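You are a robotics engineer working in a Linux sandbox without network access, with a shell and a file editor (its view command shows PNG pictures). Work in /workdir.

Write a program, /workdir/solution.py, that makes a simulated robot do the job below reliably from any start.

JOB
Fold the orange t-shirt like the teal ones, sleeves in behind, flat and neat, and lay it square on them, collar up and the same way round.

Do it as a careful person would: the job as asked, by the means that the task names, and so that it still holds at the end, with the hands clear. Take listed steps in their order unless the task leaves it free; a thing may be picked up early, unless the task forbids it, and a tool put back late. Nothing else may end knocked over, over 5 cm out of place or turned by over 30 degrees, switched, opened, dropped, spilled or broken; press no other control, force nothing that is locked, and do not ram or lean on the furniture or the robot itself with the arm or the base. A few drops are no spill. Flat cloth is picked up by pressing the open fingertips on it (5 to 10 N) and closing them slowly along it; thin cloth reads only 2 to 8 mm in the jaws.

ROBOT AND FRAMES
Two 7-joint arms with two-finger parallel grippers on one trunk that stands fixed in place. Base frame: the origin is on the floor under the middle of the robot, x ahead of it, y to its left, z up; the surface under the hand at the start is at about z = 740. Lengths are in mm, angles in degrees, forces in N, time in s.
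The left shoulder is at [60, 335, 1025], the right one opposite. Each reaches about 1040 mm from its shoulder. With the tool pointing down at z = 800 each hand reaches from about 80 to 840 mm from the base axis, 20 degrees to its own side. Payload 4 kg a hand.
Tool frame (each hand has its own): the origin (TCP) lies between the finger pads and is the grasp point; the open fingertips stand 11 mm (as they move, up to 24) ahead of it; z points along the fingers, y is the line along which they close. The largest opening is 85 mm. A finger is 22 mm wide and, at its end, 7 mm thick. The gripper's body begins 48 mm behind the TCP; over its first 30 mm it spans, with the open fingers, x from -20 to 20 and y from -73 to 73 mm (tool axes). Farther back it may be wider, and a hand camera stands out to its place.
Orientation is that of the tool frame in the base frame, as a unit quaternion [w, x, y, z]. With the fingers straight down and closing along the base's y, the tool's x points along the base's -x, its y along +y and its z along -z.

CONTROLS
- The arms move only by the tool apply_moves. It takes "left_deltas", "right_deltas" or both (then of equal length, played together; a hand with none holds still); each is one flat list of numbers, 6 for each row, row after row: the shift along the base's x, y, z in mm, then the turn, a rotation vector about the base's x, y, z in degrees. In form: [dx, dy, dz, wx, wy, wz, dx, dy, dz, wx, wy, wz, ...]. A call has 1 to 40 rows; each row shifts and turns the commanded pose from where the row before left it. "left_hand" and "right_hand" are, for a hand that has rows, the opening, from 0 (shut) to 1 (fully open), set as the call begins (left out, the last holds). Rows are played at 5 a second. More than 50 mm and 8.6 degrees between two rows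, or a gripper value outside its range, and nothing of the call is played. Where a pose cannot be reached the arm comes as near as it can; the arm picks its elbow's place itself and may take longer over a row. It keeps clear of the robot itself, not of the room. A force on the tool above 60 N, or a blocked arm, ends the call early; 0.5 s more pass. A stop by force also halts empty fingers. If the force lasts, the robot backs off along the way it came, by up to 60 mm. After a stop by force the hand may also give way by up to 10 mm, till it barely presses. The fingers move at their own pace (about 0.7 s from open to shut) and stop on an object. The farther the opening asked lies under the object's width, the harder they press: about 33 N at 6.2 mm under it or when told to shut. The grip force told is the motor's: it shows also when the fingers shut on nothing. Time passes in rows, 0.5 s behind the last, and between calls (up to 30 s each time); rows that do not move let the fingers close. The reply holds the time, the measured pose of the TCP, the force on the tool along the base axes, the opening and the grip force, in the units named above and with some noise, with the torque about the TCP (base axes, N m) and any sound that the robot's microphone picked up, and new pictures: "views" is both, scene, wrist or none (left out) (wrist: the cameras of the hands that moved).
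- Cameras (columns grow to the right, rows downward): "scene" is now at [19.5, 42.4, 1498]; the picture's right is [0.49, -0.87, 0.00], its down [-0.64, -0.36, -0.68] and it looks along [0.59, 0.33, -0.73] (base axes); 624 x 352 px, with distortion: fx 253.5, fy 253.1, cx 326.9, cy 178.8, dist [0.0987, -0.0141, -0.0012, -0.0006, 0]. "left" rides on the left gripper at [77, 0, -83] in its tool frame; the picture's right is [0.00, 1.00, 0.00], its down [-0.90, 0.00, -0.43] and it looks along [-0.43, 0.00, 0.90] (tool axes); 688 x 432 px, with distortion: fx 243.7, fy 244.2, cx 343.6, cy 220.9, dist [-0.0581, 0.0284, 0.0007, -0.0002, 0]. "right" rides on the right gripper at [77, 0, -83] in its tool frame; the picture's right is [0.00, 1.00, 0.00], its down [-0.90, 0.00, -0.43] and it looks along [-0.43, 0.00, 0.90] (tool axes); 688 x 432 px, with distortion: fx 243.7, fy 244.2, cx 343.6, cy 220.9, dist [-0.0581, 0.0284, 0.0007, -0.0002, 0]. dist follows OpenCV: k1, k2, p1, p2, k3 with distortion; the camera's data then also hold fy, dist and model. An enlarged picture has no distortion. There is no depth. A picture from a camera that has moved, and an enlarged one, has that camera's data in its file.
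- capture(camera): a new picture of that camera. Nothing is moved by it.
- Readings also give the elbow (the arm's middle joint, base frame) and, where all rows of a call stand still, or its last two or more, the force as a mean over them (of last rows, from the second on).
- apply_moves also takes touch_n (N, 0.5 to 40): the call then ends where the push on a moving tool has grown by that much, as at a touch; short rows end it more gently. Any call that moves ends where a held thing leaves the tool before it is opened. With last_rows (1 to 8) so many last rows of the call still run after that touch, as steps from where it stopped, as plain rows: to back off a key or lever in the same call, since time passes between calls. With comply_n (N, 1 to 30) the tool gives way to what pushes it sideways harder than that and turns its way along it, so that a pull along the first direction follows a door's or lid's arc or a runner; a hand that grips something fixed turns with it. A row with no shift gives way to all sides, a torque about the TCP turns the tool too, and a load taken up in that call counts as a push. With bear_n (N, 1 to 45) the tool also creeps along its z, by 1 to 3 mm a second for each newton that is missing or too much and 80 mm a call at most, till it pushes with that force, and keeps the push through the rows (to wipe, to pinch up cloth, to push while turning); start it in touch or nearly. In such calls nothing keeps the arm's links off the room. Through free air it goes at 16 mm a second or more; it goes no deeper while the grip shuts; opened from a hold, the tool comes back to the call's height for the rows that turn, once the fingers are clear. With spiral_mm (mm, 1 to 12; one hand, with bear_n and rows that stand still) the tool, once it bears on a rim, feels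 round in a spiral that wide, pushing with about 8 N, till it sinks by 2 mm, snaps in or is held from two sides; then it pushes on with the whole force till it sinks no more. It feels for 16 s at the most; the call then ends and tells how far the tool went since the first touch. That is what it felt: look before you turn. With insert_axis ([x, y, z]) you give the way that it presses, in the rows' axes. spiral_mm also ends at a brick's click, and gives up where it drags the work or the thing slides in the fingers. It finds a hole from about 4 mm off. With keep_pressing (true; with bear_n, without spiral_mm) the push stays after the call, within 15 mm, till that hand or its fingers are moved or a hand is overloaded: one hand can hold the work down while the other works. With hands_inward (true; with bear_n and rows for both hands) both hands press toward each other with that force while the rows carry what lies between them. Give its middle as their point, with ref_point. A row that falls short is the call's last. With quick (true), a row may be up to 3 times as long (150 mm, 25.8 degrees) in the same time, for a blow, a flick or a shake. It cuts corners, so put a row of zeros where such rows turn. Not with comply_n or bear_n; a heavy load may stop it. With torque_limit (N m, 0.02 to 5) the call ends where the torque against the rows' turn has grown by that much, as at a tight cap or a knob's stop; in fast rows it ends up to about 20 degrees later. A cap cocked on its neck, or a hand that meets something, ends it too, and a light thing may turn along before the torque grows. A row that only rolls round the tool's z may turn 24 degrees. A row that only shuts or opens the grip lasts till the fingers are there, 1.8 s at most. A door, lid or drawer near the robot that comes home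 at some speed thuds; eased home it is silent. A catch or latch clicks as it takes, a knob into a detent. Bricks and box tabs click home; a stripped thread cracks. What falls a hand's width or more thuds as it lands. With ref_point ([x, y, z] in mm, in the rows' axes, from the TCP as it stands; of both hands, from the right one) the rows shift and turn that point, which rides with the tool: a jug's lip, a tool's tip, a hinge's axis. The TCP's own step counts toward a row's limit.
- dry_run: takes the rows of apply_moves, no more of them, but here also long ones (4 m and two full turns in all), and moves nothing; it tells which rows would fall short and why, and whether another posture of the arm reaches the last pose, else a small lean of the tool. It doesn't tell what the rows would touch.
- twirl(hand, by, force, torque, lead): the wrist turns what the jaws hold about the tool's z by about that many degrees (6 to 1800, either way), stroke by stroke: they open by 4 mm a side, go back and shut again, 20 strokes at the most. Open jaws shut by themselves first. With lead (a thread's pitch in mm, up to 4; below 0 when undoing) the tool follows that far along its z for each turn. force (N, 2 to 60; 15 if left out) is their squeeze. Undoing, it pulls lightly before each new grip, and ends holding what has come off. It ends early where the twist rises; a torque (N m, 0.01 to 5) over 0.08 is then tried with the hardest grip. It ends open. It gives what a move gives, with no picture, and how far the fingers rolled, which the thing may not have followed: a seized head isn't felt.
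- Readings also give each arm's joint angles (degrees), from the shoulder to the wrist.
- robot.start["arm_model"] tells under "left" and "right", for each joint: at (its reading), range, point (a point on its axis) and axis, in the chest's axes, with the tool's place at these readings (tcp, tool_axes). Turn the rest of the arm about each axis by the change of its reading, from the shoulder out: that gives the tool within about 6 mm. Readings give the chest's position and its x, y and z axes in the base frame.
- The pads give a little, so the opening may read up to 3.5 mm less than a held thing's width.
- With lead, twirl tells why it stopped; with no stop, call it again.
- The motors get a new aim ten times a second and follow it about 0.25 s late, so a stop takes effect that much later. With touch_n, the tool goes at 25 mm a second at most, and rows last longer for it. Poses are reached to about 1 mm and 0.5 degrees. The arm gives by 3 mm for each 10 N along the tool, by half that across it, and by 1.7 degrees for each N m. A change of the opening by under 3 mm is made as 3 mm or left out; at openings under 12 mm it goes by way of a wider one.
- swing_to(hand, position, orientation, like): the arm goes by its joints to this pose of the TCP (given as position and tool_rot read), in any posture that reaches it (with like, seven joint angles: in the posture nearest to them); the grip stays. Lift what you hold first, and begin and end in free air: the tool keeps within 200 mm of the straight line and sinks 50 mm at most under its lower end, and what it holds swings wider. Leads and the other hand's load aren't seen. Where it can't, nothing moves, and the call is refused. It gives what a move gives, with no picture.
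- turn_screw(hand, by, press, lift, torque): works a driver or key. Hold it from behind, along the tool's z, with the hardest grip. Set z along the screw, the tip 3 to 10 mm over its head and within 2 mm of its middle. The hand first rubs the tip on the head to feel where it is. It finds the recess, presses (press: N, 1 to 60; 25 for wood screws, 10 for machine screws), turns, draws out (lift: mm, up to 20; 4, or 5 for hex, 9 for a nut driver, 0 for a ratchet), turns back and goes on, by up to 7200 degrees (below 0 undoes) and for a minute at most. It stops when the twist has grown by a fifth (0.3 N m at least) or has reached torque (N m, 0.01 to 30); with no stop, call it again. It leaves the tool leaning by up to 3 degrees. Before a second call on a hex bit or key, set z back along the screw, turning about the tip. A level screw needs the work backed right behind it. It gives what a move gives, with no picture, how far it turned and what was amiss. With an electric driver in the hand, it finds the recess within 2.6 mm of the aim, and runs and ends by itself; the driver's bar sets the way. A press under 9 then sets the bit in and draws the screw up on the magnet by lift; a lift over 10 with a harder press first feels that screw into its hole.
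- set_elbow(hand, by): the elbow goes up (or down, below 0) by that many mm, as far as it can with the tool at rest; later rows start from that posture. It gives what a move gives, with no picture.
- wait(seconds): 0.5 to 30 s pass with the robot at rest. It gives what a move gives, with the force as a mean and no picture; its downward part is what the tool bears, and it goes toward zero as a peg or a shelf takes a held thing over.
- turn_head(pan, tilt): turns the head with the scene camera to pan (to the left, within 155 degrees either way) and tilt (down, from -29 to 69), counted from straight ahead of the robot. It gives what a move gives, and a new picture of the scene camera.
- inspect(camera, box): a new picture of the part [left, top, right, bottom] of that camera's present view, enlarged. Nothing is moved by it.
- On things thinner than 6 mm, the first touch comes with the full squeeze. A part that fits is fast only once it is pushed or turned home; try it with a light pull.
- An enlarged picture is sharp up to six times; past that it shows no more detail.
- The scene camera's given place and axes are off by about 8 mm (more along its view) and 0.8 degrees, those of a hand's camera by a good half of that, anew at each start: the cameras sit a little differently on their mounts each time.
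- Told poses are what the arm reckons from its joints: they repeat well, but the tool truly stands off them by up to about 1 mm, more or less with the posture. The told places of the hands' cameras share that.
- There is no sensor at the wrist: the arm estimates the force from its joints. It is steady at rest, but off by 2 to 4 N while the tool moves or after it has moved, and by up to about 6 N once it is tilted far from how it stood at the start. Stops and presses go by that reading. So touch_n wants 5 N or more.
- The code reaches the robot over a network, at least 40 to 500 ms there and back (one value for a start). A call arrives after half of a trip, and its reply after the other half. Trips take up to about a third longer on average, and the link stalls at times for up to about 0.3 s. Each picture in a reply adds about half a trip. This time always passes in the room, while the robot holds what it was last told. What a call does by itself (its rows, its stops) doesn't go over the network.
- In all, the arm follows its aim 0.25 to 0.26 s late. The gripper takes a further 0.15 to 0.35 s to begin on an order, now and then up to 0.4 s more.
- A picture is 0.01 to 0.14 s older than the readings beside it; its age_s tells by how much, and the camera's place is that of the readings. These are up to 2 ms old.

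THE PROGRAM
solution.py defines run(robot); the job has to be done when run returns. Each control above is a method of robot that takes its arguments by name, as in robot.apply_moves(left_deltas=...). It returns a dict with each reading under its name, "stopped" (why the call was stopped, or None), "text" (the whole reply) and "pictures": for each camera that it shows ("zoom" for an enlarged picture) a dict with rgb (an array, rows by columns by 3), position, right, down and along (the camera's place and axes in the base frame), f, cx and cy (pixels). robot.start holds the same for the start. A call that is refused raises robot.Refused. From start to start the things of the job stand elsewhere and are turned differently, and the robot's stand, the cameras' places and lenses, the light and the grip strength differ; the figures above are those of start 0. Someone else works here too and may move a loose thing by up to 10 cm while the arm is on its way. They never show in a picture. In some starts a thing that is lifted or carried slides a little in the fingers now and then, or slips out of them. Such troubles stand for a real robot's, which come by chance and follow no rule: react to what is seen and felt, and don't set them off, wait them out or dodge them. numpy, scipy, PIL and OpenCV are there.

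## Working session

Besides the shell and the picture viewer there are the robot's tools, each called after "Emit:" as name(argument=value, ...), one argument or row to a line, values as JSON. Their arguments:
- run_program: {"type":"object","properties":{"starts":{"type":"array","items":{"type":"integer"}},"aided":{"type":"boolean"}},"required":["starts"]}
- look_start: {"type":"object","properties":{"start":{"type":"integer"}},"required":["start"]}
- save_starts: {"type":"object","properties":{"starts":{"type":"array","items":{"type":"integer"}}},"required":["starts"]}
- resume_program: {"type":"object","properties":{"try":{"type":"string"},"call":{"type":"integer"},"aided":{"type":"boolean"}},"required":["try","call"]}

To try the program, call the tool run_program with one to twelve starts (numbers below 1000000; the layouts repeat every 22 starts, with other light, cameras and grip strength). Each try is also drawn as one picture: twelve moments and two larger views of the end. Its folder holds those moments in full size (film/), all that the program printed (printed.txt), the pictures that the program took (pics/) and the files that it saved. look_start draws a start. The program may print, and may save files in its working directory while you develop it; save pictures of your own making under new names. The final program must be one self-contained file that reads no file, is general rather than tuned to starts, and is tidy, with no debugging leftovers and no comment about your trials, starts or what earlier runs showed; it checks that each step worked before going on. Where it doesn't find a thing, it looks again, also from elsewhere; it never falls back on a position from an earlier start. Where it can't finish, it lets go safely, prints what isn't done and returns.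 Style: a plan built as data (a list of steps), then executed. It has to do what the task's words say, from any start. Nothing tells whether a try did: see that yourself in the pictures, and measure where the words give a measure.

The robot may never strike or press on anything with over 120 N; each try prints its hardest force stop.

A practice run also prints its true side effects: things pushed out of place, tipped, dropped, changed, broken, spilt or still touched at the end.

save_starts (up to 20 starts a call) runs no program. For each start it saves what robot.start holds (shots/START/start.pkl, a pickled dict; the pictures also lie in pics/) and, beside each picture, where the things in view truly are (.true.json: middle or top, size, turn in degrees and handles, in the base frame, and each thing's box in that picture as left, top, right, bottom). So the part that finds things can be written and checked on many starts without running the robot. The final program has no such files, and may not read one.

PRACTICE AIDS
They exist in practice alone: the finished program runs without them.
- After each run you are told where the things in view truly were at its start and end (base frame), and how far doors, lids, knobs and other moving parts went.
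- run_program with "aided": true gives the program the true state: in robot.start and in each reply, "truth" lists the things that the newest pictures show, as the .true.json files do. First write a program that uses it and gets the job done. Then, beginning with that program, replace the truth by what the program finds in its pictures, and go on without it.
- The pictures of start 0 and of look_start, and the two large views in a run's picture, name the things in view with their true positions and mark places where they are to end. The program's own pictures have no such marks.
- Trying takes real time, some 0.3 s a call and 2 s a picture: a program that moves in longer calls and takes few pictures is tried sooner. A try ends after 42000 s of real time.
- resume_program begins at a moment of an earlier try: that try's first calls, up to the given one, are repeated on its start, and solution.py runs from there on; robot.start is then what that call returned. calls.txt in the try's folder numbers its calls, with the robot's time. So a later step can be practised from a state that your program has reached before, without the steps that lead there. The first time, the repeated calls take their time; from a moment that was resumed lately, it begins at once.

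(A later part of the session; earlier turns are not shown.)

Emit:
run_program(
  starts=[1,2,4,5,6,13],
  aided=true,
)

```text
start 1: the program ran to its end; ended at 120 s after 48 calls; force stops 0; side effects: none; picture: runs/012_start1/film.png
truly, at the start (base frame, mm): orange t-shirt middle [484.0, -248.0, 775.0], its own corners (two of the hem, then the upper outer ends) [[494.0, -293.0, 743.0], [497.0, -251.0, 741.0], [551.0, -195.0, 741.0], [384.0, -278.0, 741.0]], the middle of its top edge [464.0, -196.0, 746.0], 21% lying open; folded teal t-shirt middle [373.0, -551.0, 771.0], turned -83.0 degrees; folded teal t-shirt middle [385.0, -541.0, 750.0], turned -85.0 degrees
truly, at the end (base frame, mm): orange t-shirt middle [536.0, 72.0, 748.0], its own corners (two of the hem, then the upper outer ends) [[692.0, -88.0, 767.0], [562.0, -111.0, 741.0], [320.0, 66.0, 743.0], [456.0, 162.0, 750.0]], the middle of its top edge [478.0, 245.0, 742.0], 62% lying open; folded teal t-shirt middle [373.0, -551.0, 771.0], turned -83.0 degrees; folded teal t-shirt middle [385.0, -541.0, 750.0], turned -85.0 degrees
Setback("the cloth's edge is not where it should be")
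t 119.4 real 2635 ['second']

start 2: the program ran to its end; ended at 189 s after 83 calls; force stops 0; side effects: none; picture: runs/012_start2/film.png
truly, at the start (base frame, mm): orange t-shirt middle [522.0, 23.0, 775.0], its own corners (two of the hem, then the upper outer ends) [[534.0, -21.0, 743.0], [535.0, 20.0, 741.0], [587.0, 78.0, 741.0], [423.0, -10.0, 741.0]], the middle of its top edge [501.0, 74.0, 746.0], 21% lying open; folded teal t-shirt middle [393.0, -397.0, 771.0], turned -68.0 degrees; folded teal t-shirt middle [401.0, -389.0, 750.0], turned -71.0 degrees
truly, at the end (base frame, mm): orange t-shirt middle [385.0, -397.0, 802.0], its own corners (two of the hem, then the upper outer ends) [[435.0, -319.0, 790.0], [501.0, -427.0, 784.0], [510.0, -391.0, 784.0], [393.0, -434.0, 798.0]], the middle of its top edge [447.0, -360.0, 783.0], 27% lying open; folded teal t-shirt middle [393.0, -397.0, 771.0], turned -68.0 degrees; folded teal t-shirt middle [401.0, -389.0, 750.0], turned -71.0 degrees
t 187.8 real 3484 ['carry']

start 4: the program ran to its end; ended at 198 s after 88 calls; force stops 0; side effects: none; picture: runs/012_start4/film.png
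truly, at the start (base frame, mm): orange t-shirt middle [495.0, 115.0, 775.0], its own corners (two of the hem, then the upper outer ends) [[510.0, 71.0, 743.0], [508.0, 113.0, 741.0], [556.0, 175.0, 741.0], [399.0, 75.0, 741.0]], the middle of its top edge [470.0, 164.0, 746.0], 21% lying open; folded teal t-shirt middle [443.0, -260.0, 771.0], turned -100.0 degrees; folded teal t-shirt middle [453.0, -262.0, 750.0], turned -103.0 degrees
truly, at the end (base frame, mm): orange t-shirt middle [443.0, -251.0, 800.0], its own corners (two of the hem, then the upper outer ends) [[500.0, -250.0, 794.0], [467.0, -312.0, 783.0], [446.0, -276.0, 797.0], [492.0, -319.0, 809.0]], the middle of its top edge [533.0, -287.0, 787.0], 24% lying open; folded teal t-shirt middle [441.0, -278.0, 771.0], turned -95.0 degrees; folded teal t-shirt middle [453.0, -266.0, 750.0], turned -102.0 degrees
t 198.1 real 3576 ['carry']

start 5: the program ran to its end; ended at 159 s after 64 calls; force stops 0; side effects: sample tee is still touched; picture: runs/012_start5/film.png
truly, at the start (base frame, mm): orange t-shirt middle [589.0, -52.0, 775.0], its own corners (two of the hem, then the upper outer ends) [[586.0, -98.0, 743.0], [600.0, -59.0, 741.0], [668.0, -19.0, 741.0], [484.0, -54.0, 741.0]], the middle of its top edge [584.0, 3.0, 746.0], 20% lying open; folded teal t-shirt middle [563.0, -445.0, 771.0], turned -63.0 degrees; folded teal t-shirt middle [570.0, -440.0, 750.0], turned -66.0 degrees
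truly, at the end (base frame, mm): orange t-shirt middle [569.0, 3.0, 749.0], its own corners (two of the hem, then the upper outer ends) [[754.0, -4.0, 776.0], [704.0, -130.0, 741.0], [408.0, -94.0, 783.0], [466.0, 25.0, 754.0]], the middle of its top edge [413.0, 113.0, 742.0], 64% lying open; folded teal t-shirt middle [570.0, -440.0, 750.0], turned -66.0 degrees; folded teal t-shirt middle [563.0, -445.0, 771.0], turned -63.0 degrees
Setback('the left hand fell short')
t 158.3 real 3094 ['second']

start 6: the program ran to its end; ended at 200 s after 81 calls; force stops 0; side effects: none; picture: runs/012_start6/film.png
truly, at the start (base frame, mm): orange t-shirt middle [544.0, -128.0, 775.0], its own corners (two of the hem, then the upper outer ends) [[548.0, -174.0, 743.0], [557.0, -133.0, 741.0], [618.0, -85.0, 741.0], [441.0, -143.0, 741.0]], the middle of its top edge [532.0, -74.0, 746.0], 21% lying open; folded teal t-shirt middle [539.0, -402.0, 771.0], turned -95.0 degrees; folded teal t-shirt middle [549.0, -404.0, 750.0], turned -98.0 degrees
truly, at the end (base frame, mm): orange t-shirt middle [538.0, -364.0, 791.0], its own corners (two of the hem, then the upper outer ends) [[561.0, -214.0, 750.0], [546.0, -486.0, 783.0], [557.0, -445.0, 792.0], [575.0, -225.0, 741.0]], the middle of its top edge [620.0, -366.0, 787.0], 28% lying open; folded teal t-shirt middle [539.0, -402.0, 771.0], turned -95.0 degrees; folded teal t-shirt middle [549.0, -404.0, 750.0], turned -98.0 degrees
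t 199.0 real 3641 ['carry']

start 13: the program ran to its end; ended at 80 s after 28 calls; force stops 0; side effects: sample tee is still touched; picture: runs/012_start13/film.png
truly, at the start (base frame, mm): orange t-shirt middle [399.0, 56.0, 775.0], its own corners (two of the hem, then the upper outer ends) [[406.0, 10.0, 743.0], [411.0, 51.0, 741.0], [469.0, 104.0, 741.0], [297.0, 33.0, 741.0]], the middle of its top edge [383.0, 109.0, 746.0], 21% lying open; folded teal t-shirt middle [368.0, -247.0, 771.0], turned -91.0 degrees; folded teal t-shirt middle [378.0, -244.0, 750.0], turned -93.0 degrees
truly, at the end (base frame, mm): orange t-shirt middle [418.0, 352.0, 926.0], its own corners (two of the hem, then the upper outer ends) [[313.0, 258.0, 924.0], [390.0, 333.0, 1202.0], [422.0, 405.0, 872.0], [374.0, 448.0, 741.0]], the middle of its top edge [487.0, 283.0, 775.0], 15% lying open
Setback('no cloth in the right hand')
t 79.7 real 2007 ['hem']
```

```bash
cd /workdir && wc -l src/*.py
```

```text
   81 src/a_head.py
  176 src/b_vision.py
  165 src/c_shirt.py
  298 src/d_arms.py
   66 src/e_plan.py
   95 src/f_job.py
  180 src/g_steps.py
   45 src/x_dev.py
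   45 src/y_exp.py
 1151 total
```

```bash
cd /workdir && cat src/a_head.py src/b_vision.py
```

```text
"""Spread a crumpled t-shirt, fold it like those on the pile and lay it on them.

Lengths are in mm, angles in degrees, forces in N, all in the base frame.
"""
import contextlib
import itertools
from dataclasses import dataclass, field, replace

import cv2
import numpy as np
from scipy import ndimage, optimize
from scipy.spatial.transform import Rotation

TABLE_Z = 740.0
HANDS = ("left", "right")
SIDE = {"left": 1, "right": -1}
OTHER = {"left": "right", "right": "left"}


class Setback(Exception):
    """A step did not work; the plan may go back and try again."""


# ---------------------------------------------------------------- plane geometry

def unit(angle):
    a = np.radians(angle)
    return np.stack([np.cos(a), np.sin(a)], -1)


def heading(v):
    v = np.asarray(v, float)
    return np.degrees(np.arctan2(v[..., 1], v[..., 0]))


def wrap(angle, period=360):
    return (angle + period / 2) % period - period / 2


def length(v):
    return np.linalg.norm(v, axis=-1)


@dataclass
class Frame:
    """Axes on the table: the second points along `angle`, the first to its right."""
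    origin: np.ndarray
    angle: float

    def axes(self):
        return unit([self.angle - 90, self.angle])

    def world(self, points):
        return self.origin + np.asarray(points, float) @ self.axes()

    def local(self, points):
        return (np.asarray(points, float) - self.origin) @ self.axes().T


@dataclass
class Box(Frame):
    """A rectangle about its middle."""
    size: np.ndarray

    @staticmethod
    def around(points, angle=None):
        if angle is None:
            angle = cv2.minAreaRect(np.float32(points))[2]
        frame = Frame(np.zeros(2), angle)
        low, high = frame.local(points).min(0), frame.local(points).max(0)
        return Box(frame.world((low + high) / 2), angle, high - low)

    def corners(self):
        return self.world(np.array([[-1, -1], [1, -1], [1, 1], [-1, 1]]) * self.size / 2)

    def outside(self, points):
        """How far points lie outside; below zero within."""
        over = np.abs(self.local(points)) - self.size / 2
        return length(np.maximum(over, 0)) + np.minimum(over.max(-1), 0)


# ---------------------------------------------------------------- pictures

def disc(radius):
    size = 2 * max(int(round(radius)), 1) + 1
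    return cv2.getStructuringElement(cv2.MORPH_ELLIPSE, (size, size))


def morph(mask, operation, radius):
    return cv2.morphologyEx(mask.astype(np.uint8), operation, disc(radius)) > 0


def largest(mask):
    """The largest patch of a mask, with its holes filled."""
    outlines, _ = cv2.findContours(mask.astype(np.uint8), cv2.RETR_EXTERNAL, cv2.CHAIN_APPROX_NONE)
    patch = np.zeros(mask.shape, np.uint8)
    if outlines:
        cv2.drawContours(patch, [max(outlines, key=cv2.contourArea)], -1, 1, -1)
    return patch > 0


def rim(mask):
    """The outline of a mask's largest patch, as (column, row) points."""
    outlines, _ = cv2.findContours(mask.astype(np.uint8), cv2.RETR_EXTERNAL, cv2.CHAIN_APPROX_NONE)
    return max(outlines, key=cv2.contourArea)[:, 0].astype(float) if outlines else np.zeros((0, 2))


class View:
    """A picture with its camera's place, corrected for how the camera sits on its mount."""

    def __init__(self, camera, picture, mount):
        self.camera, self.picture = camera, picture
        self.rgb = np.ascontiguousarray(picture["rgb"], np.uint8)
        self.focal = np.array([picture["f"], picture.get("fy", picture["f"])], float)
        self.centre = np.array([picture["cx"], picture["cy"]], float)
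        self.dist = np.array(picture.get("dist", np.zeros(5)), float)
        self.mount(mount)

    def mount(self, offset):
        told = np.array([self.picture[k] for k in ("right", "down", "along")], float)
        self.position = np.array(self.picture["position"], float) + offset[:3] @ told
        self.axes = Rotation.from_rotvec(offset[3:], degrees=True).as_matrix() @ told

    def distort(self, flat):
        k1, k2, p1, p2, k3 = self.dist
        x, y = flat[..., 0], flat[..., 1]
        r2 = np.minimum(x * x + y * y, 4.0)
        gain = 1 + r2 * (k1 + r2 * (k2 + r2 * k3))
        return np.stack([x * gain + 2 * p1 * x * y + p2 * (r2 + 2 * x * x),
                         y * gain + 2 * p2 * x * y + p1 * (r2 + 2 * y * y)], -1)

    def project(self, xy, z):
        seen = (np.asarray(xy) - self.position[:2]) @ self.axes[:, :2].T
        seen = seen + (np.asarray(z)[..., None] - self.position[2]) * self.axes[:, 2]
        flat = np.clip(seen[..., :2] / np.maximum(seen[..., 2:], 1e-3), -5, 5)
        return self.distort(flat) * self.focal + self.centre

    def bearings(self, pixels):
        """Sight lines through pixels, in the camera's axes."""
        aim = (np.asarray(pixels, float) - self.centre) / self.focal
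        flat = aim.copy()
        for _ in range(8):
            flat += aim - self.distort(flat)
        return np.concatenate([flat, np.ones_like(flat[..., :1])], -1)

    def meet(self, bearings, z):
        rays = bearings @ self.axes
        return self.position[:2] + rays[..., :2] * (z - self.position[2]) / np.minimum(rays[..., 2:], -0.02)

    def locate(self, pixels, z):
        return self.meet(self.bearings(pixels), z)

    def sample(self, image, xy, z):
        """An image of this view's size, read at a grid of places at height z."""
        pixels = np.float32(self.project(xy, z))
        return cv2.remap(np.float32(image), pixels[..., 0], pixels[..., 1], cv2.INTER_LINEAR)

    def clear(self):
        """The pixels that the camera's own open fingers don't hide."""
        rows, columns = np.indices(self.rgb.shape[:2])
        if self.camera == "scene":
            return rows >= 0
        x, y = np.abs(columns - self.centre[0]) / self.focal[0], (rows - self.centre[1]) / self.focal[1]
        bright = self.rgb.max(2)
        dark = morph(bright < 0.3 * np.percentile(bright, 95), cv2.MORPH_OPEN, self.focal[0] / 80)
        return ~(morph(dark & (y > 0.12) & (x < 0.45 + 1.6 * y), cv2.MORPH_DILATE, self.focal[0] / 22) | (y > 0.6))

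    def colours(self):
        """Masks of the orange cloth, the teal cloth and the blue of the chest print."""
        rgb = cv2.GaussianBlur(self.rgb, (0, 0), 0.6).astype(np.float32)
        few = rgb[::4, ::4].reshape(-1, 3)
        pale = few[few.min(1) > 0.65 * few.max(1)]
        if len(pale) > 200:
            white = np.median(pale[pale[:, 1] >= np.percentile(pale[:, 1], 75)], 0) + 1
            rgb *= white.mean() / white
        hue, saturation, value = cv2.split(cv2.cvtColor(rgb / 255, cv2.COLOR_RGB2HSV))
        lit = value > 0.06
        return {"orange": lit & (hue > 20) & (hue < 56) & (saturation > 0.47),
                "teal": lit & (hue > 160) & (hue < 202) & (saturation > 0.27),
                "blue": lit & (hue > 202) & (hue < 250) & (saturation > 0.2)}


def hull(mask):
    filled = np.zeros(mask.shape, np.uint8)
    if mask.any():
        cv2.fillConvexPoly(filled, cv2.convexHull(np.argwhere(mask)[:, ::-1].astype(np.int32)), 1)
    return filled > 0


def table_outline(view):
    """The table top: the smooth, bright area that has the shirts on it."""
    grey = cv2.GaussianBlur(view.rgb.min(2).astype(np.float32), (0, 0), 1.0)
    slope = np.hypot(*np.gradient(np.log(grey + 10)))
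    colours = view.colours()
    cloth = morph(colours["orange"] | colours["teal"], cv2.MORPH_OPEN, 2)
    plain = (slope < 0.03) & (grey > 0.45 * np.percentile(grey, 95))
    labels, _ = ndimage.label(morph(plain, cv2.MORPH_OPEN, 3))
    patches = [labels == k for k in 1 + np.flatnonzero(np.bincount(labels.ravel())[1:] > 6000)]
    patches = [patch for patch in patches if (hull(patch) & cloth).sum() > 300]
    if not patches:
        return None
    top = morph(max(patches, key=lambda patch: grey[patch].mean()), cv2.MORPH_DILATE, 2)
    table = Box.around(view.locate(rim(top), TABLE_Z))
    return table if table.size.min() > 450 and table.size.max() < 2500 else None


def table_edge_points(view, table, span):
    """Sight lines to the table's four edges near where they are expected, and each one's side."""
    grey, clear = view.rgb.min(2), view.clear()
    steps = np.arange(-span - 10, span + 10.1)
    bearings, sides = [], []
    for side in range(4):
        edge = Frame(table.origin, table.angle + 90 * side)
        half, away = table.size[side % 2] / 2, table.size[1 - side % 2] / 2
        stations = np.arange(25 - half, half - 25, 20)
        places = edge.world(np.stack(np.meshgrid(stations, away + steps, indexing="ij"), -1))
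        profile = view.sample(grey, places, TABLE_Z)
        fall = -ndimage.gaussian_filter1d(profile, 2.0, axis=1, order=1)
        at = 10 + fall[:, 10:-10].argmax(1)
        rows = np.arange(len(at))
        inner, outer = profile[rows, at - 9], profile[rows, at + 9]
        good = (view.sample(clear, places, TABLE_Z).min(1) > 0.99) & (outer < 0.8 * inner)
        good &= (inner > 0.5 * np.percentile(grey, 95)) & (np.abs(profile[:, 0] - inner) < 0.15 * inner)
        bearings.append(view.bearings(view.project(places[rows, at][good], TABLE_Z)))
        sides.append(np.full(good.sum(), side))
    return np.concatenate(bearings), np.concatenate(sides)


def calibrate(views, table):
    """Fit the table's rectangle and the cameras' mounts so that all views agree on its edges."""
    cameras = ("scene",) + HANDS
    spread = np.array([[6, 6, 10, 0.6, 0.6, 0.6]] + 2 * [[3, 3, 5, 0.35, 0.35, 0.35]])
    mounts = np.zeros((3, 6))

    def unpack(x):
        for view in views:
            view.mount(x[5:].reshape(3, 6)[cameras.index(view.camera)])
        return Box(x[:2], x[2], x[3:5]), x[5:].reshape(3, 6)

    def misfit(x, edges):
        box, offsets = unpack(x)
        parts = [(offsets / spread).ravel()]
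        for view, (bearings, sides) in zip(views, edges):
            points = view.meet(bearings, TABLE_Z)
            off = ((points - box.origin) * unit(box.angle + 90 * sides)).sum(1) - box.size[1 - sides % 2] / 2
            off *= 500 / np.hypot(length(points - view.position[:2]), view.position[2] - TABLE_Z)
            parts.append(0.5 * np.sign(off) * np.sqrt(np.log1p((off / 1.5) ** 2)))
        return np.concatenate(parts)

    for span in (40, 10):
        edges = [table_edge_points(view, table, span) for view in views]
        x = np.r_[table.origin, table.angle, table.size, mounts.ravel()]
        scale = np.r_[5, 5, 0.5, 5, 5, spread.ravel()]
        table, mounts = unpack(optimize.least_squares(misfit, x, x_scale=scale, args=(edges,), max_nfev=30).x)
    return table, dict(zip(cameras, mounts))
```

```bash
cd /workdir && cat src/c_shirt.py
```

```text
# ---------------------------------------------------------------- the shirts
# The spread shirt's own frame has its origin in the middle of the hem and points to the collar.

HALF_SHIRT = np.array([(156, 0), (157, 264), (200, 254), (244, 336), (133, 394), (53, 438), (20, 428)], float)
SHIRT = np.vstack([HALF_SHIRT, HALF_SHIRT[::-1] * [-1, 1]])
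CORNERS = {(part, side): HALF_SHIRT[k] * [side, 1] for part, k in (("hem", 0), ("cuff", 3)) for side in (-1, 1)}
PRINT = Box(np.array([0.0, 298.0]), 90, np.array([90.0, 62.0]))
LONGEST = 520  # the greatest distance between two points of the shirt
CELL = 2.0


def along_outline(corners, step):
    """Evenly spaced points round a closed outline."""
    ring = np.vstack([corners, corners[:1]])
    run = np.r_[0, np.cumsum(length(np.diff(ring, axis=0)))]
    at = np.arange(0, run[-1], step)
    return np.c_[np.interp(at, run, ring[:, 0]), np.interp(at, run, ring[:, 1])]


@dataclass
class Tip:
    """A corner of an outline; `cover` is the share of a small disc round it that is cloth."""
    place: np.ndarray
    inward: float
    cover: float


class Sighting:
    """A map, as from straight above, of the cloth of one colour in a view."""

    def __init__(self, view, colour, near, z=TABLE_Z + 4, reach=440):
        steps = np.arange(-reach, reach, CELL)
        self.view, self.corner = view, np.asarray(near, float) - reach
        self.places = near + np.stack(np.meshgrid(steps, steps), -1)
        colours = view.colours()
        layers = view.sample(np.dstack([colours[colour], colours["blue"], view.clear()]), self.places, z) > 0.5
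        self.seen = layers[..., 2]
        plain = morph(layers[..., 0] & self.seen, cv2.MORPH_OPEN, 1)
        check = morph(morph(layers[..., 1] & self.seen, cv2.MORPH_OPEN, 1), cv2.MORPH_CLOSE, 8)
        self.mask = largest(plain | morph(plain | check, cv2.MORPH_CLOSE, 8) & morph(check, cv2.MORPH_DILATE, 14)
                            & hull(largest(morph(plain, cv2.MORPH_CLOSE, 8))))
        self.area = self.mask.sum() * CELL ** 2
        if self.area < 1500:
            raise Setback(f"the {colour} cloth is not in view")
        self.centre = self.places[self.mask].mean(0)
        self.print = self.places[check & self.mask]
        outline = ndimage.gaussian_filter1d(self.corner + CELL * rim(self.mask), 1.0, axis=0, mode="wrap")
        self.outline = along_outline(outline, 3)
        self.open_edge = self.read(morph(self.seen, cv2.MORPH_ERODE, 3), self.outline) > 0.5

    def read(self, layer, points):
        cells = (np.asarray(points, float) - self.corner) / CELL
        return ndimage.map_coordinates(np.asarray(layer, float), [cells[..., 1], cells[..., 0]], order=1, mode="nearest")

    def edge(self, start, direction, inset=0):
        """The place on a ray that lies `inset` short of where the ray leaves the cloth."""
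        steps = np.arange(-40, 480.0)
        within = np.flatnonzero(self.read(self.mask, start + steps[:, None] * unit(direction)) > 0.5)
        if not len(within):
            raise Setback("the cloth's edge is not where it should be")
        return start + (steps[within[-1]] - inset) * unit(direction)

    def tips(self, radius=36):
        kernel = np.float32(disc(radius / CELL))
        offsets = np.indices(kernel.shape)[::-1] - len(kernel) // 2
        cover, *pull = (self.read(cv2.filter2D(np.float32(self.mask), -1, np.float32(k / kernel.sum())), self.outline)
                        for k in (kernel, *(kernel * offsets)))
        sharp = (cover == ndimage.minimum_filter1d(cover, 25, mode="wrap")) & (cover < 0.43) & self.open_edge
        tips = [Tip(self.outline[k], float(heading([pull[0][k], pull[1][k]])), cover[k]) for k in np.flatnonzero(sharp)]
        return sorted(tips, key=lambda tip: tip.cover)


def distance_beyond(mask):
    return CELL * (ndimage.distance_transform_edt(~mask) - ndimage.distance_transform_edt(mask))


def drawn(outline, cell, cells):
    """A mask of an outline, with the origin in its middle."""
    return cv2.fillPoly(np.zeros((cells, cells), np.uint8), [np.int32(np.round(outline / cell + cells // 2))], 1)


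BEYOND_SHIRT = distance_beyond(drawn(SHIRT, CELL, 600) > 0)


@dataclass
class Lie:
    """How the shirt lies: spread in `frame`, with whatever reaches past `crease` folded back."""
    frame: Frame
    crease: Frame
    misfit: float = 0.0

    def mirrored(self, points):
        return self.crease.world(self.crease.local(points) * [1, -1])

    def place(self, points):
        local = self.crease.local(self.frame.world(points))
        return self.crease.world(np.stack([local[..., 0], np.abs(local[..., 1])], -1))

    def beyond_layers(self, points):
        """How far points lie outside each of the two layers."""
        cells = self.frame.local(np.stack([points, self.mirrored(points)])) / CELL + len(BEYOND_SHIRT) // 2
        return ndimage.map_coordinates(BEYOND_SHIRT, [cells[..., 1], cells[..., 0]], order=1, mode="nearest")


def fit_shirt(sighting):
    """Explain what is seen as the shirt lying open or folded once along one of its straight edges."""
    seen, beyond_seen, shirt = sighting.outline[::4], distance_beyond(sighting.mask), along_outline(SHIRT, 18)
    printed = sighting.print[::len(sighting.print) // 12 + 1]
    middle = np.array([0, 230])

    def lie(x):
        return Lie(Frame(x[:2] - middle[1] * unit(x[2]), wrap(x[2])), Frame(sighting.centre - x[3] * unit(x[4]), x[4]))

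    def misfit(x):
        trial = lie(x)
        off_print = PRINT.outside(trial.frame.local(np.stack([printed, trial.mirrored(printed)]))).min(0)
        off = np.r_[np.maximum(trial.beyond_layers(seen).min(0), -trial.crease.local(seen)[:, 1]),
                    -np.maximum(sighting.read(beyond_seen, trial.place(shirt)), 0), np.maximum(off_print, 0)]
        return np.where(off > 0, 1.4, -0.8) * np.sqrt(np.log1p((off / 12) ** 2) / len(seen))

    corners = cv2.approxPolyDP(cv2.convexHull(np.float32(seen)), 10, True)[:, 0]
    edges = sorted(zip(corners, np.roll(corners, -1, 0)), key=lambda edge: -length(edge[1] - edge[0]))[:3]
    creases = [Frame(a, heading(b - a) + 90) for a, b in edges] + [Frame(sighting.centre - [900, 0], 0)]
    steps = 8.0 * np.arange(-70, 70)
    grid, fits = sighting.centre + np.stack(np.meshgrid(steps, steps), -1), []
    for crease in creases:
        unfolded = np.maximum(*(sighting.read(sighting.mask, g) for g in (grid, Lie(None, crease).mirrored(grid))))
        starts = []
        for angle in range(0, 360, 10):
            shape = np.float32(drawn(Frame(0, angle).world(SHIRT - middle), 8, 73))
            overlap = cv2.filter2D(unfolded, -1, shape, borderType=cv2.BORDER_CONSTANT)
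            starts.append(np.r_[grid.reshape(-1, 2)[overlap.argmax()], angle, crease.local(sighting.centre)[1], crease.angle])
        starts.sort(key=lambda x: (misfit(x) ** 2).sum())
        fits += [optimize.least_squares(misfit, x, x_scale=[4, 4, 1, 4, 1], max_nfev=15) for x in starts[:7]]
    best = min(fits, key=lambda fit: fit.cost)
    found = replace(lie(best.x), misfit=2 * best.cost)
    if found.crease.local(best.x[:2])[1] < 0:
        hem, centre = found.mirrored(found.frame.world([(0, 0), middle]))
        found.frame = Frame(hem, float(heading(centre - hem)))
    return found


def free_corners(sighting, lie):
    """The tips of the outline that are corners of the shirt with no other cloth on or under them."""
    found, tips = {}, sighting.tips()
    for name, corner in CORNERS.items():
        place = lie.place(corner)
        near = [tip for tip in tips if length(tip.place - place) < 40 and tip.cover < 0.385]
        doubled = lie.beyond_layers(place[None]).max() < 5 and lie.crease.local(place)[1] > 35
        if near and not doubled:
            found[name] = near[0]
    return found


def pile_box(sighting):
    """The pile's rectangle, pointing to the collar: the print lies toward the other end."""
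    box = Box.around(sighting.outline)
    angle = box.angle + (90 if box.size[0] > box.size[1] else 0)
    if len(sighting.print) < 200 or not sighting.open_edge.all():
        raise Setback("the pile is not in full view")
    if (sighting.print.mean(0) - box.origin) @ unit(angle) > 0:
        angle += 180
    return Box.around(sighting.outline, wrap(angle))
```

```bash
cd /workdir && cat src/d_arms.py src/e_plan.py
```

```text
# ---------------------------------------------------------------- arms
# A pose is [x, y, z, yaw, lean_x, lean_y]: the place of the shut fingertips, the side on
# which the hand camera sits, and how the fingers lean away from straight down.

SHOULDER = {hand: np.array([60.0, 335.0 * SIDE[hand], 1025.0]) for hand in HANDS}
UPPER_ARM, FOREARM, WRIST_TO_TIP, TCP_TO_TIP = 421.0, 314.0, 334.0, 24.0
FULL_OPENING = 85.0
ROW_SHIFT, ROW_TURN = 44.0, 8.0
LEANS = np.array([p for p in itertools.product(range(-84, 85, 4), repeat=2) if np.hypot(*p) <= 85], float)

# Balls that enclose a hand: place in the tool's axes from the fingertips, and radius.
HAND_BALLS = np.array([(0, 25, -15, 25), (0, -25, -15, 25), (0, 42, -78, 32), (0, -42, -78, 32), (0, 0, -135, 48),
                       *((75, y, -120, 27) for y in (-68, -23, 23, 68)), (55, 0, -195, 42),
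                       *((0, 0, z, 50) for z in (-200, -270, -334))], float)


def pointing(lean):
    tilt = np.radians(length(lean))[..., None]
    return np.concatenate([np.sin(tilt) * unit(heading(lean)), -np.cos(tilt)], -1)


def leaning(lean):
    return Rotation.from_rotvec([lean[1], -lean[0], 0], degrees=True)


def tool_rotation(pose):
    return leaning(pose[4:]) * Rotation.from_euler("xz", [180, pose[3]], degrees=True)


def tool_place(pose):
    return pose[:3] - TCP_TO_TIP * pointing(pose[4:])


def bearing(hand, place):
    return heading(np.asarray(place)[..., :2] - SHOULDER[hand][:2])


def posture(hand, tip, lean):
    """Elbow, wrist, and whether the arm takes this pose at ease with its elbow up."""
    along = pointing(lean)
    wrist = tip - WRIST_TO_TIP * along
    span = length(wrist - SHOULDER[hand])[..., None]
    out = (wrist - SHOULDER[hand]) / span
    across = np.cross([0, 0, 1], out)
    across /= length(across)[..., None] + 1e-9
    foot = np.minimum((UPPER_ARM ** 2 - FOREARM ** 2 + span ** 2) / (2 * span), UPPER_ARM)
    elbow = SHOULDER[hand] + foot * out + np.sqrt(UPPER_ARM ** 2 - foot ** 2) * np.cross(out, across)
    forearm = (wrist - elbow) / length(wrist - elbow)[..., None]
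    easy = (span[..., 0] > 270) & (span[..., 0] < 712) & (wrist[..., 0] > 170)
    easy &= ((forearm * along).sum(-1) > -0.29) & ((np.cross(forearm, along) * across).sum(-1) > 0.3)
    return elbow, wrist, easy


def pose_at(hand, xy, height, yaw, lean=(0, 0)):
    """The pose at a height over the table, leaning as nearly as wished as the arm allows."""
    tip = np.r_[xy, TABLE_Z + height]
    leans = np.vstack([lean, LEANS])
    cost = length(leans - lean) + 1000 * ~posture(hand, tip, leans)[2]
    if cost.min() >= 1000:
        return np.r_[tip, yaw, 70 * unit(bearing(hand, xy)) * (length(tip - SHOULDER[hand]) > 700)]
    return np.r_[tip, yaw, leans[cost.argmin()]]


def least_lean(hand, tips):
    """The smallest outward lean that reaches each place; 120 where none does."""
    tips = np.asarray(tips, float)
    out = unit(bearing(hand, tips))
    tilt = np.full(tips.shape[:-1], 120.0)
    for trial in range(66, -1, -6):
        tilt = np.where(posture(hand, tips, trial * out)[2], trial, tilt)
    return tilt[..., None] * out


def strain(left, right):
    """How awkward it is to have both hands at these places: leaning far, or arms close."""
    cost, limbs = 0, []
    for hand, tips in zip(HANDS, (left, right)):
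        lean = least_lean(hand, tips)
        low = tips[..., 2] < TABLE_Z + 100
        cost = cost + (length(lean) / np.where(low, 20, 45)) ** 2 + 30 * (length(lean) > 90)
        elbow, wrist, _ = posture(hand, tips, lean)
        limbs.append(np.concatenate([np.linspace(elbow, wrist, 4), np.linspace(wrist, tips, 4)[1:]]))
    gap = length(limbs[0][:, None] - limbs[1][None]).min((0, 1))
    cost = cost + (np.maximum(np.minimum(210, 0.9 * length(left - right)) - gap, 0) / 25) ** 2
    return cost + (np.maximum(90 - (left - right)[..., 1], 0) / 55) ** 2


def clearance(lefts, rights):
    """The gap between the hands, for each of some left poses with each of some right ones."""
    a, b = (np.array([pose[:3] + tool_rotation(pose).apply(HAND_BALLS[:, :3]) for pose in poses], np.float32)
            for poses in (lefts, rights))
    gaps = length(a[:, None, :, None] - b[None, :, None]) - HAND_BALLS[:, 3:] - HAND_BALLS[:, 3]
    return gaps.min((2, 3))


@dataclass
class Pinch:
    """Where to pinch and along which line; `later` lists (place, turn) pairs to be reached with that grip."""
    place: np.ndarray
    closing: float
    slack: float = 15
    later: list = field(default_factory=list)
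    camera_side: float = None

    def options(self, hand, most=100):
        """The easiest poses with both fingertips on the table, and their costs."""
        swerve, flip, tilt = (a.ravel() for a in np.meshgrid(
            np.arange(-4, 5) * self.slack / 1.5, np.arange(-3, 4, 2) * 90, np.arange(-56, 57, 4)))
        yaw = wrap(self.closing) + flip + swerve
        leans = tilt[:, None] * unit(yaw)
        tips = np.c_[np.tile(self.place, (len(yaw), 1)), TABLE_Z + 11 * np.sin(np.radians(np.abs(tilt)))]
        easy = posture(hand, tips, leans)[2] & (tilt > -40)
        cost = (swerve / self.slack) ** 2 + (tilt / 22) ** 2 + 1000 * ~easy
        for place, turn in [(self.place, 0), *self.later]:
            roll = np.abs(yaw + turn - bearing(hand, place))
            cost += (roll / 200) ** 2 + (np.maximum(roll - 125, 0) / 12) ** 2
        if self.camera_side is not None:
            cost += 1 - np.cos(np.radians(yaw - self.camera_side))
        best = np.argsort(cost)[:most]
        return np.c_[tips, yaw, leans][best], cost[best]


def pinch_poses(pinches):
    """The easiest poses for one pinch or for two at once, and their cost."""
    if len(pinches) == 1:
        (hand, pinch), = pinches.items()
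        poses, costs = pinch.options(hand)
        return {hand: poses[0]}, costs[0]
    (lefts, left_costs), (rights, right_costs) = (pinches[hand].options(hand) for hand in HANDS)
    gap = clearance(lefts, rights)
    cost = left_costs[:, None] + right_costs + (np.maximum(35 - gap, 0) / 15) ** 2 + 1000 * (gap < 12)
    left, right = np.unravel_index(cost.argmin(), cost.shape)
    return {"left": lefts[left], "right": rights[right]}, cost.min()


def raised(pose, by):
    return pose + [0, 0, by, 0, 0, 0]


def shifted(hand, pose, by=(0, 0), up=0):
    return pose_at(hand, pose[:2] + by, pose[2] - TABLE_Z + up, pose[3], pose[4:])


def pair_angle(left, right):
    """The direction from the right hand to the left, counted so that the arms never cross."""
    return 90 + wrap(heading(left - right) - 90)


def parted(poses, apart=290):
    """The two poses, moved so far from each other that either hand can roll freely."""
    line = poses["left"][:2] - poses["right"][:2]
    step = max(apart - length(line), 0) / 2 * unit(heading(line))
    return {hand: shifted(hand, pose, SIDE[hand] * step) for hand, pose in poses.items()}


def leaned_apart(poses):
    """The poses, with the wrists leaning away from each other if the hands would be too close."""
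    if len(poses) < 2 or clearance([poses["left"]], [poses["right"]]).min() > 15:
        return poses
    away = unit(heading(poses["left"] - poses["right"]))
    lefts, rights = (np.array([shifted(hand, np.r_[poses[hand][:4], share * poses[hand][4:] - SIDE[hand] * more * away])
                               for share in (1, 0.5, 0) for more in range(0, 37, 6)]) for hand in HANDS)
    cost = length(lefts - poses["left"])[:, None] ** 2 + length(rights - poses["right"]) ** 2
    left, right = np.unravel_index((cost + 100 * np.maximum(20 - clearance(lefts, rights), 0)).argmin(), cost.shape)
    return {"left": lefts[left], "right": rights[right]}


def in_step(*stations):
    """Ways for the hands from stations, each of which gives a pose for every hand."""
    stations = [leaned_apart(station) for station in stations]
    return {hand: [station[hand] for station in stations] for hand in stations[0]}


def stations_of(ways):
    return [dict(zip(ways, poses)) for poses in zip(*ways.values())]


class Arms:
    """Moves the hands through poses and checks that they got there."""

    def __init__(self, robot):
        self.robot, self.reading = robot, robot.start

    def pose(self, hand):
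        w, x, y, z = self.reading[hand + "_tool_rot"]
        turn = Rotation.from_quat([x, y, z, w])
        along = turn.apply([0, 0, 1])
        tip = np.array(self.reading[hand + "_position"]) + TCP_TO_TIP * along
        lean = np.degrees(np.arccos(np.clip(-along[2], -1, 1))) * unit(heading(along))
        yaw = heading((leaning(lean).inv() * turn).apply([1, 0, 0]))
        forearm = heading(tip - WRIST_TO_TIP * along - self.reading[hand + "_elbow"])
        about = forearm - SIDE[hand] * self.reading[hand + "_joint angles"][6]
        return np.r_[tip, about + wrap(yaw - about), lean]

    def width(self, hand):
        return self.reading[hand + "_gripper_width"]

    def poses(self):
        return {hand: self.pose(hand) for hand in HANDS}

    def rows(self, ways, pace):
        ways = {hand: np.array([self.pose(hand), *way]) for hand, way in ways.items()}
        legs = np.array([np.diff(way, axis=0) for way in ways.values()])
        counts = np.maximum(length(legs[..., :3]) / ROW_SHIFT, length(legs[..., 3:]) / ROW_TURN).max(0)
        rows, gaps = [], []
        for leg, count in enumerate(counts):
            if count < 0.03 and leg + 1 < len(counts):
                continue
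            for n in itertools.count(max(int(np.ceil(count / pace)), 1)):
                chains = {hand: np.linspace(way[leg], way[leg + 1], n + 1) for hand, way in ways.items()}
                part = np.array([[np.r_[tool_place(b) - tool_place(a),
                                        (tool_rotation(b) * tool_rotation(a).inv()).as_rotvec(degrees=True)]
                                  for a, b in zip(chain, chain[1:])] for chain in chains.values()])
                if length(part[..., 3:]).max() <= 1.05 * ROW_TURN * max(pace, 1):
                    break
            rows.append(part.round(4))
            gaps.extend(clearance(*(chains.get(hand, [self.pose(hand)] * (n + 1)) for hand in HANDS)).diagonal())
        if min(gaps) < min(gaps[0], 0) - 3:
            log("MEET", np.array(gaps), ways)
            raise Setback("the hands would meet")
        return np.concatenate(rows, axis=1)

    def move(self, ways, pace=1.0, opening=None, **options):
        """Lead each hand of `ways` through its poses, all in step."""
        rows = self.rows(ways, pace)
        if opening is not None:
            options.update({hand + "_hand": opening / FULL_OPENING for hand in ways})
        if pace > 1:
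            options["quick"] = True
        for first in range(0, rows.shape[1], 40):
            deltas = {hand + "_deltas": part[first:first + 40].ravel().tolist() for hand, part in zip(ways, rows)}
            self.reading = self.robot.apply_moves(**deltas, **options)
            if self.reading["stopped"]:
                if "touch_n" in options:
                    return
                raise Setback(f"a move was stopped: {self.reading['stopped']}")
        for hand, way in ways.items():
            if "bear_n" not in options and length(self.pose(hand)[:3] - way[-1][:3]) > 35:
                raise Setback(f"the {hand} hand fell short")

    def grip(self, hands, opening, **options):
        """Set the opening with the hands at rest."""
        for hand in hands:
            options.update({hand + "_deltas": [0.0] * 6, hand + "_hand": opening / FULL_OPENING})
        self.reading = self.robot.apply_moves(**options)

    def travel(self, poses, **options):
        """Bring the open, empty hands to these poses, well apart on the way."""
        first, last = parted(self.poses()), parted(poses)
        rolled = {hand: np.r_[pose[:3], last[hand][3] - bearing(hand, last[hand]) + bearing(hand, pose), pose[4:]]
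                  for hand, pose in first.items()}
        midway = parted({hand: (rolled[hand] + last[hand]) / 2 + [0, 10 * SIDE[hand], 0, 0, 0, 0] for hand in HANDS})
        self.move(in_step(first, rolled, midway, last, poses, poses), pace=2.5, opening=FULL_OPENING, **options)
        for hand in HANDS:
            if abs(self.reading[hand + "_joint angles"][2]) > 55:
                self.square_up(hand)

    def square_up(self, hand):
        """Bring an arm that has wound itself up back to its plain posture."""
        pose = self.pose(hand)
        x, y, z, w = tool_rotation(pose).as_quat()
        toward = float(bearing(hand, posture(hand, pose[:3], pose[4:])[1]))
        like = [-SIDE[hand] * toward, 30, 0, 80, 0, 70, SIDE[hand] * (toward - float(pose[3]))]
        with contextlib.suppress(self.robot.Refused):
            self.reading = self.robot.swing_to(hand=hand, position=tool_place(pose).tolist(),
                                               orientation=[w, x, y, z], like=like)

    def stretch(self, angle, most):
        """Move the hands apart along a line until the cloth between them pulls."""
        rows = {hand + "_deltas": np.tile(np.r_[5 * SIDE[hand] * unit(angle), 0, 0, 0, 0], int(most / 10)).tolist()
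                for hand in HANDS}
        self.reading = self.robot.apply_moves(**rows, touch_n=5, views="scene")
        self.check_hold(HANDS)

    def check_hold(self, hands):
        for hand in hands:
            if self.width(hand) < 0.8:
                raise Setback(f"no cloth in the {hand} hand")

    def pinch(self, poses, opening, thickness, force=7):
        """From above: press the open fingertips on the cloth and close them along it."""
        self.move({hand: [raised(pose, thickness + 12), raised(pose, thickness)] for hand, pose in poses.items()},
                  opening=opening)
        self.move({hand: [raised(pose, thickness - 2)] * 2 for hand, pose in poses.items()}, bear_n=force)
        self.grip(poses, 0, bear_n=force, views="wrist")
        self.check_hold(poses)

    def release(self, hands, opening=26, sweep=(0, 0)):
        """Open, brush along the cloth by `sweep`, and draw the fingers back and up."""
        self.grip(hands, opening)
        ways = {}
        for hand in hands:
            pose = shifted(hand, self.pose(hand), sweep)
            back = -30 * pointing(pose[4:])
            ways[hand] = [pose, *(shifted(hand, pose, back[:2], back[2] + up) for up in (5, 48))]
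        self.move(in_step(*stations_of(ways)), views="wrist")


# ---------------------------------------------------------------- where to work

def lifted(xy, height):
    xy = np.asarray(xy, float)
    return np.concatenate([xy, np.broadcast_to(TABLE_Z + np.asarray(height, float), xy.shape[:-1])[..., None]], -1)


def share_out(a, b, height=0):
    """The cost of giving way `a` to the left hand and `b` to the right, and the other way round."""
    a, b = lifted(a, height), lifted(b, height)
    return np.stack([strain(a, b).max(-1), strain(b, a).max(-1)])


def hands_for(a, b):
    """Which hands best follow the ways `a` and `b` on the table."""
    return HANDS if share_out(np.atleast_2d(a), np.atleast_2d(b)).argmin() == 0 else HANDS[::-1]


class Sites:
    """The frames in which an outline fits on the table clear of the pile, and a cost for tight ones."""

    def __init__(self, table, pile, outline, most=900):
        self.table, self.pile, outline = table, pile, np.asarray(outline, float)
        points = np.concatenate([np.linspace(a, b, 5) for a, b in zip(outline, np.roll(outline, 1, 0))])
        points = np.vstack([points, (points + outline.mean(0)) / 2])
        x, y, angle = (a.ravel() for a in np.meshgrid(
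            np.arange(380, 720, 25), np.arange(-600, 601, 30), np.arange(-180, 180, 15)))
        self.angle, self.axes = angle, unit(np.stack([angle - 90, angle], -1))
        self.origin = np.c_[x, y] - outline.mean(0) @ self.axes
        cost = self.tightness(points)
        keep = np.argsort(cost + np.hypot(x - 450, y) / 400)[:most]
        self.angle, self.axes, self.origin, self.cost = angle[keep], self.axes[keep], self.origin[keep], cost[keep]

    def world(self, points):
        return self.origin[:, None] + np.asarray(points, float) @ self.axes

    def tightness(self, points, wanted=45):
        places = self.world(points)
        room = np.minimum(-self.table.outside(places).max(1), self.pile.outside(places).min(1) - 15)
        return (np.maximum(wanted - room, 0) / 20) ** 2

    def pinching(self, a, b):
        """The cost of following ways `a` and `b` on the table with the two hands."""
        return share_out(self.world(a), self.world(b)).min(0)

    def frame(self, index):
        return Frame(self.origin[index], float(self.angle[index]))


def laying_site(sites, ends, drop, later, way=None):
    """Where to lay out cloth held at `ends` on a site's first axis, and the line of the hands there.

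    With `way` 0 the left hand has the end on the site's left, with 1 the other. `later` is a cost for each site.
    """
    run = drop + 50
    ways = [sites.world([(x, run), (x, run / 2), (x, 0)]) for x in ends]
    angles = 90 + wrap(sites.angle + np.array([[90], [-90]]) - 90)
    costs = share_out(*ways, [drop, drop / 2, 0]) + (np.maximum(np.abs(angles - 90) - 70, 0) / 12) ** 2
    costs += sites.cost + sites.tightness([(-80, run), (0, run), (80, run)], 20) + later
    if way is not None:
        costs[1 - way] = np.inf
    way, index = np.unravel_index(costs.argmin(), costs.shape)
    log("site", sites.frame(index), way, costs.min())
    return sites.frame(index), float(angles[way, index])
```

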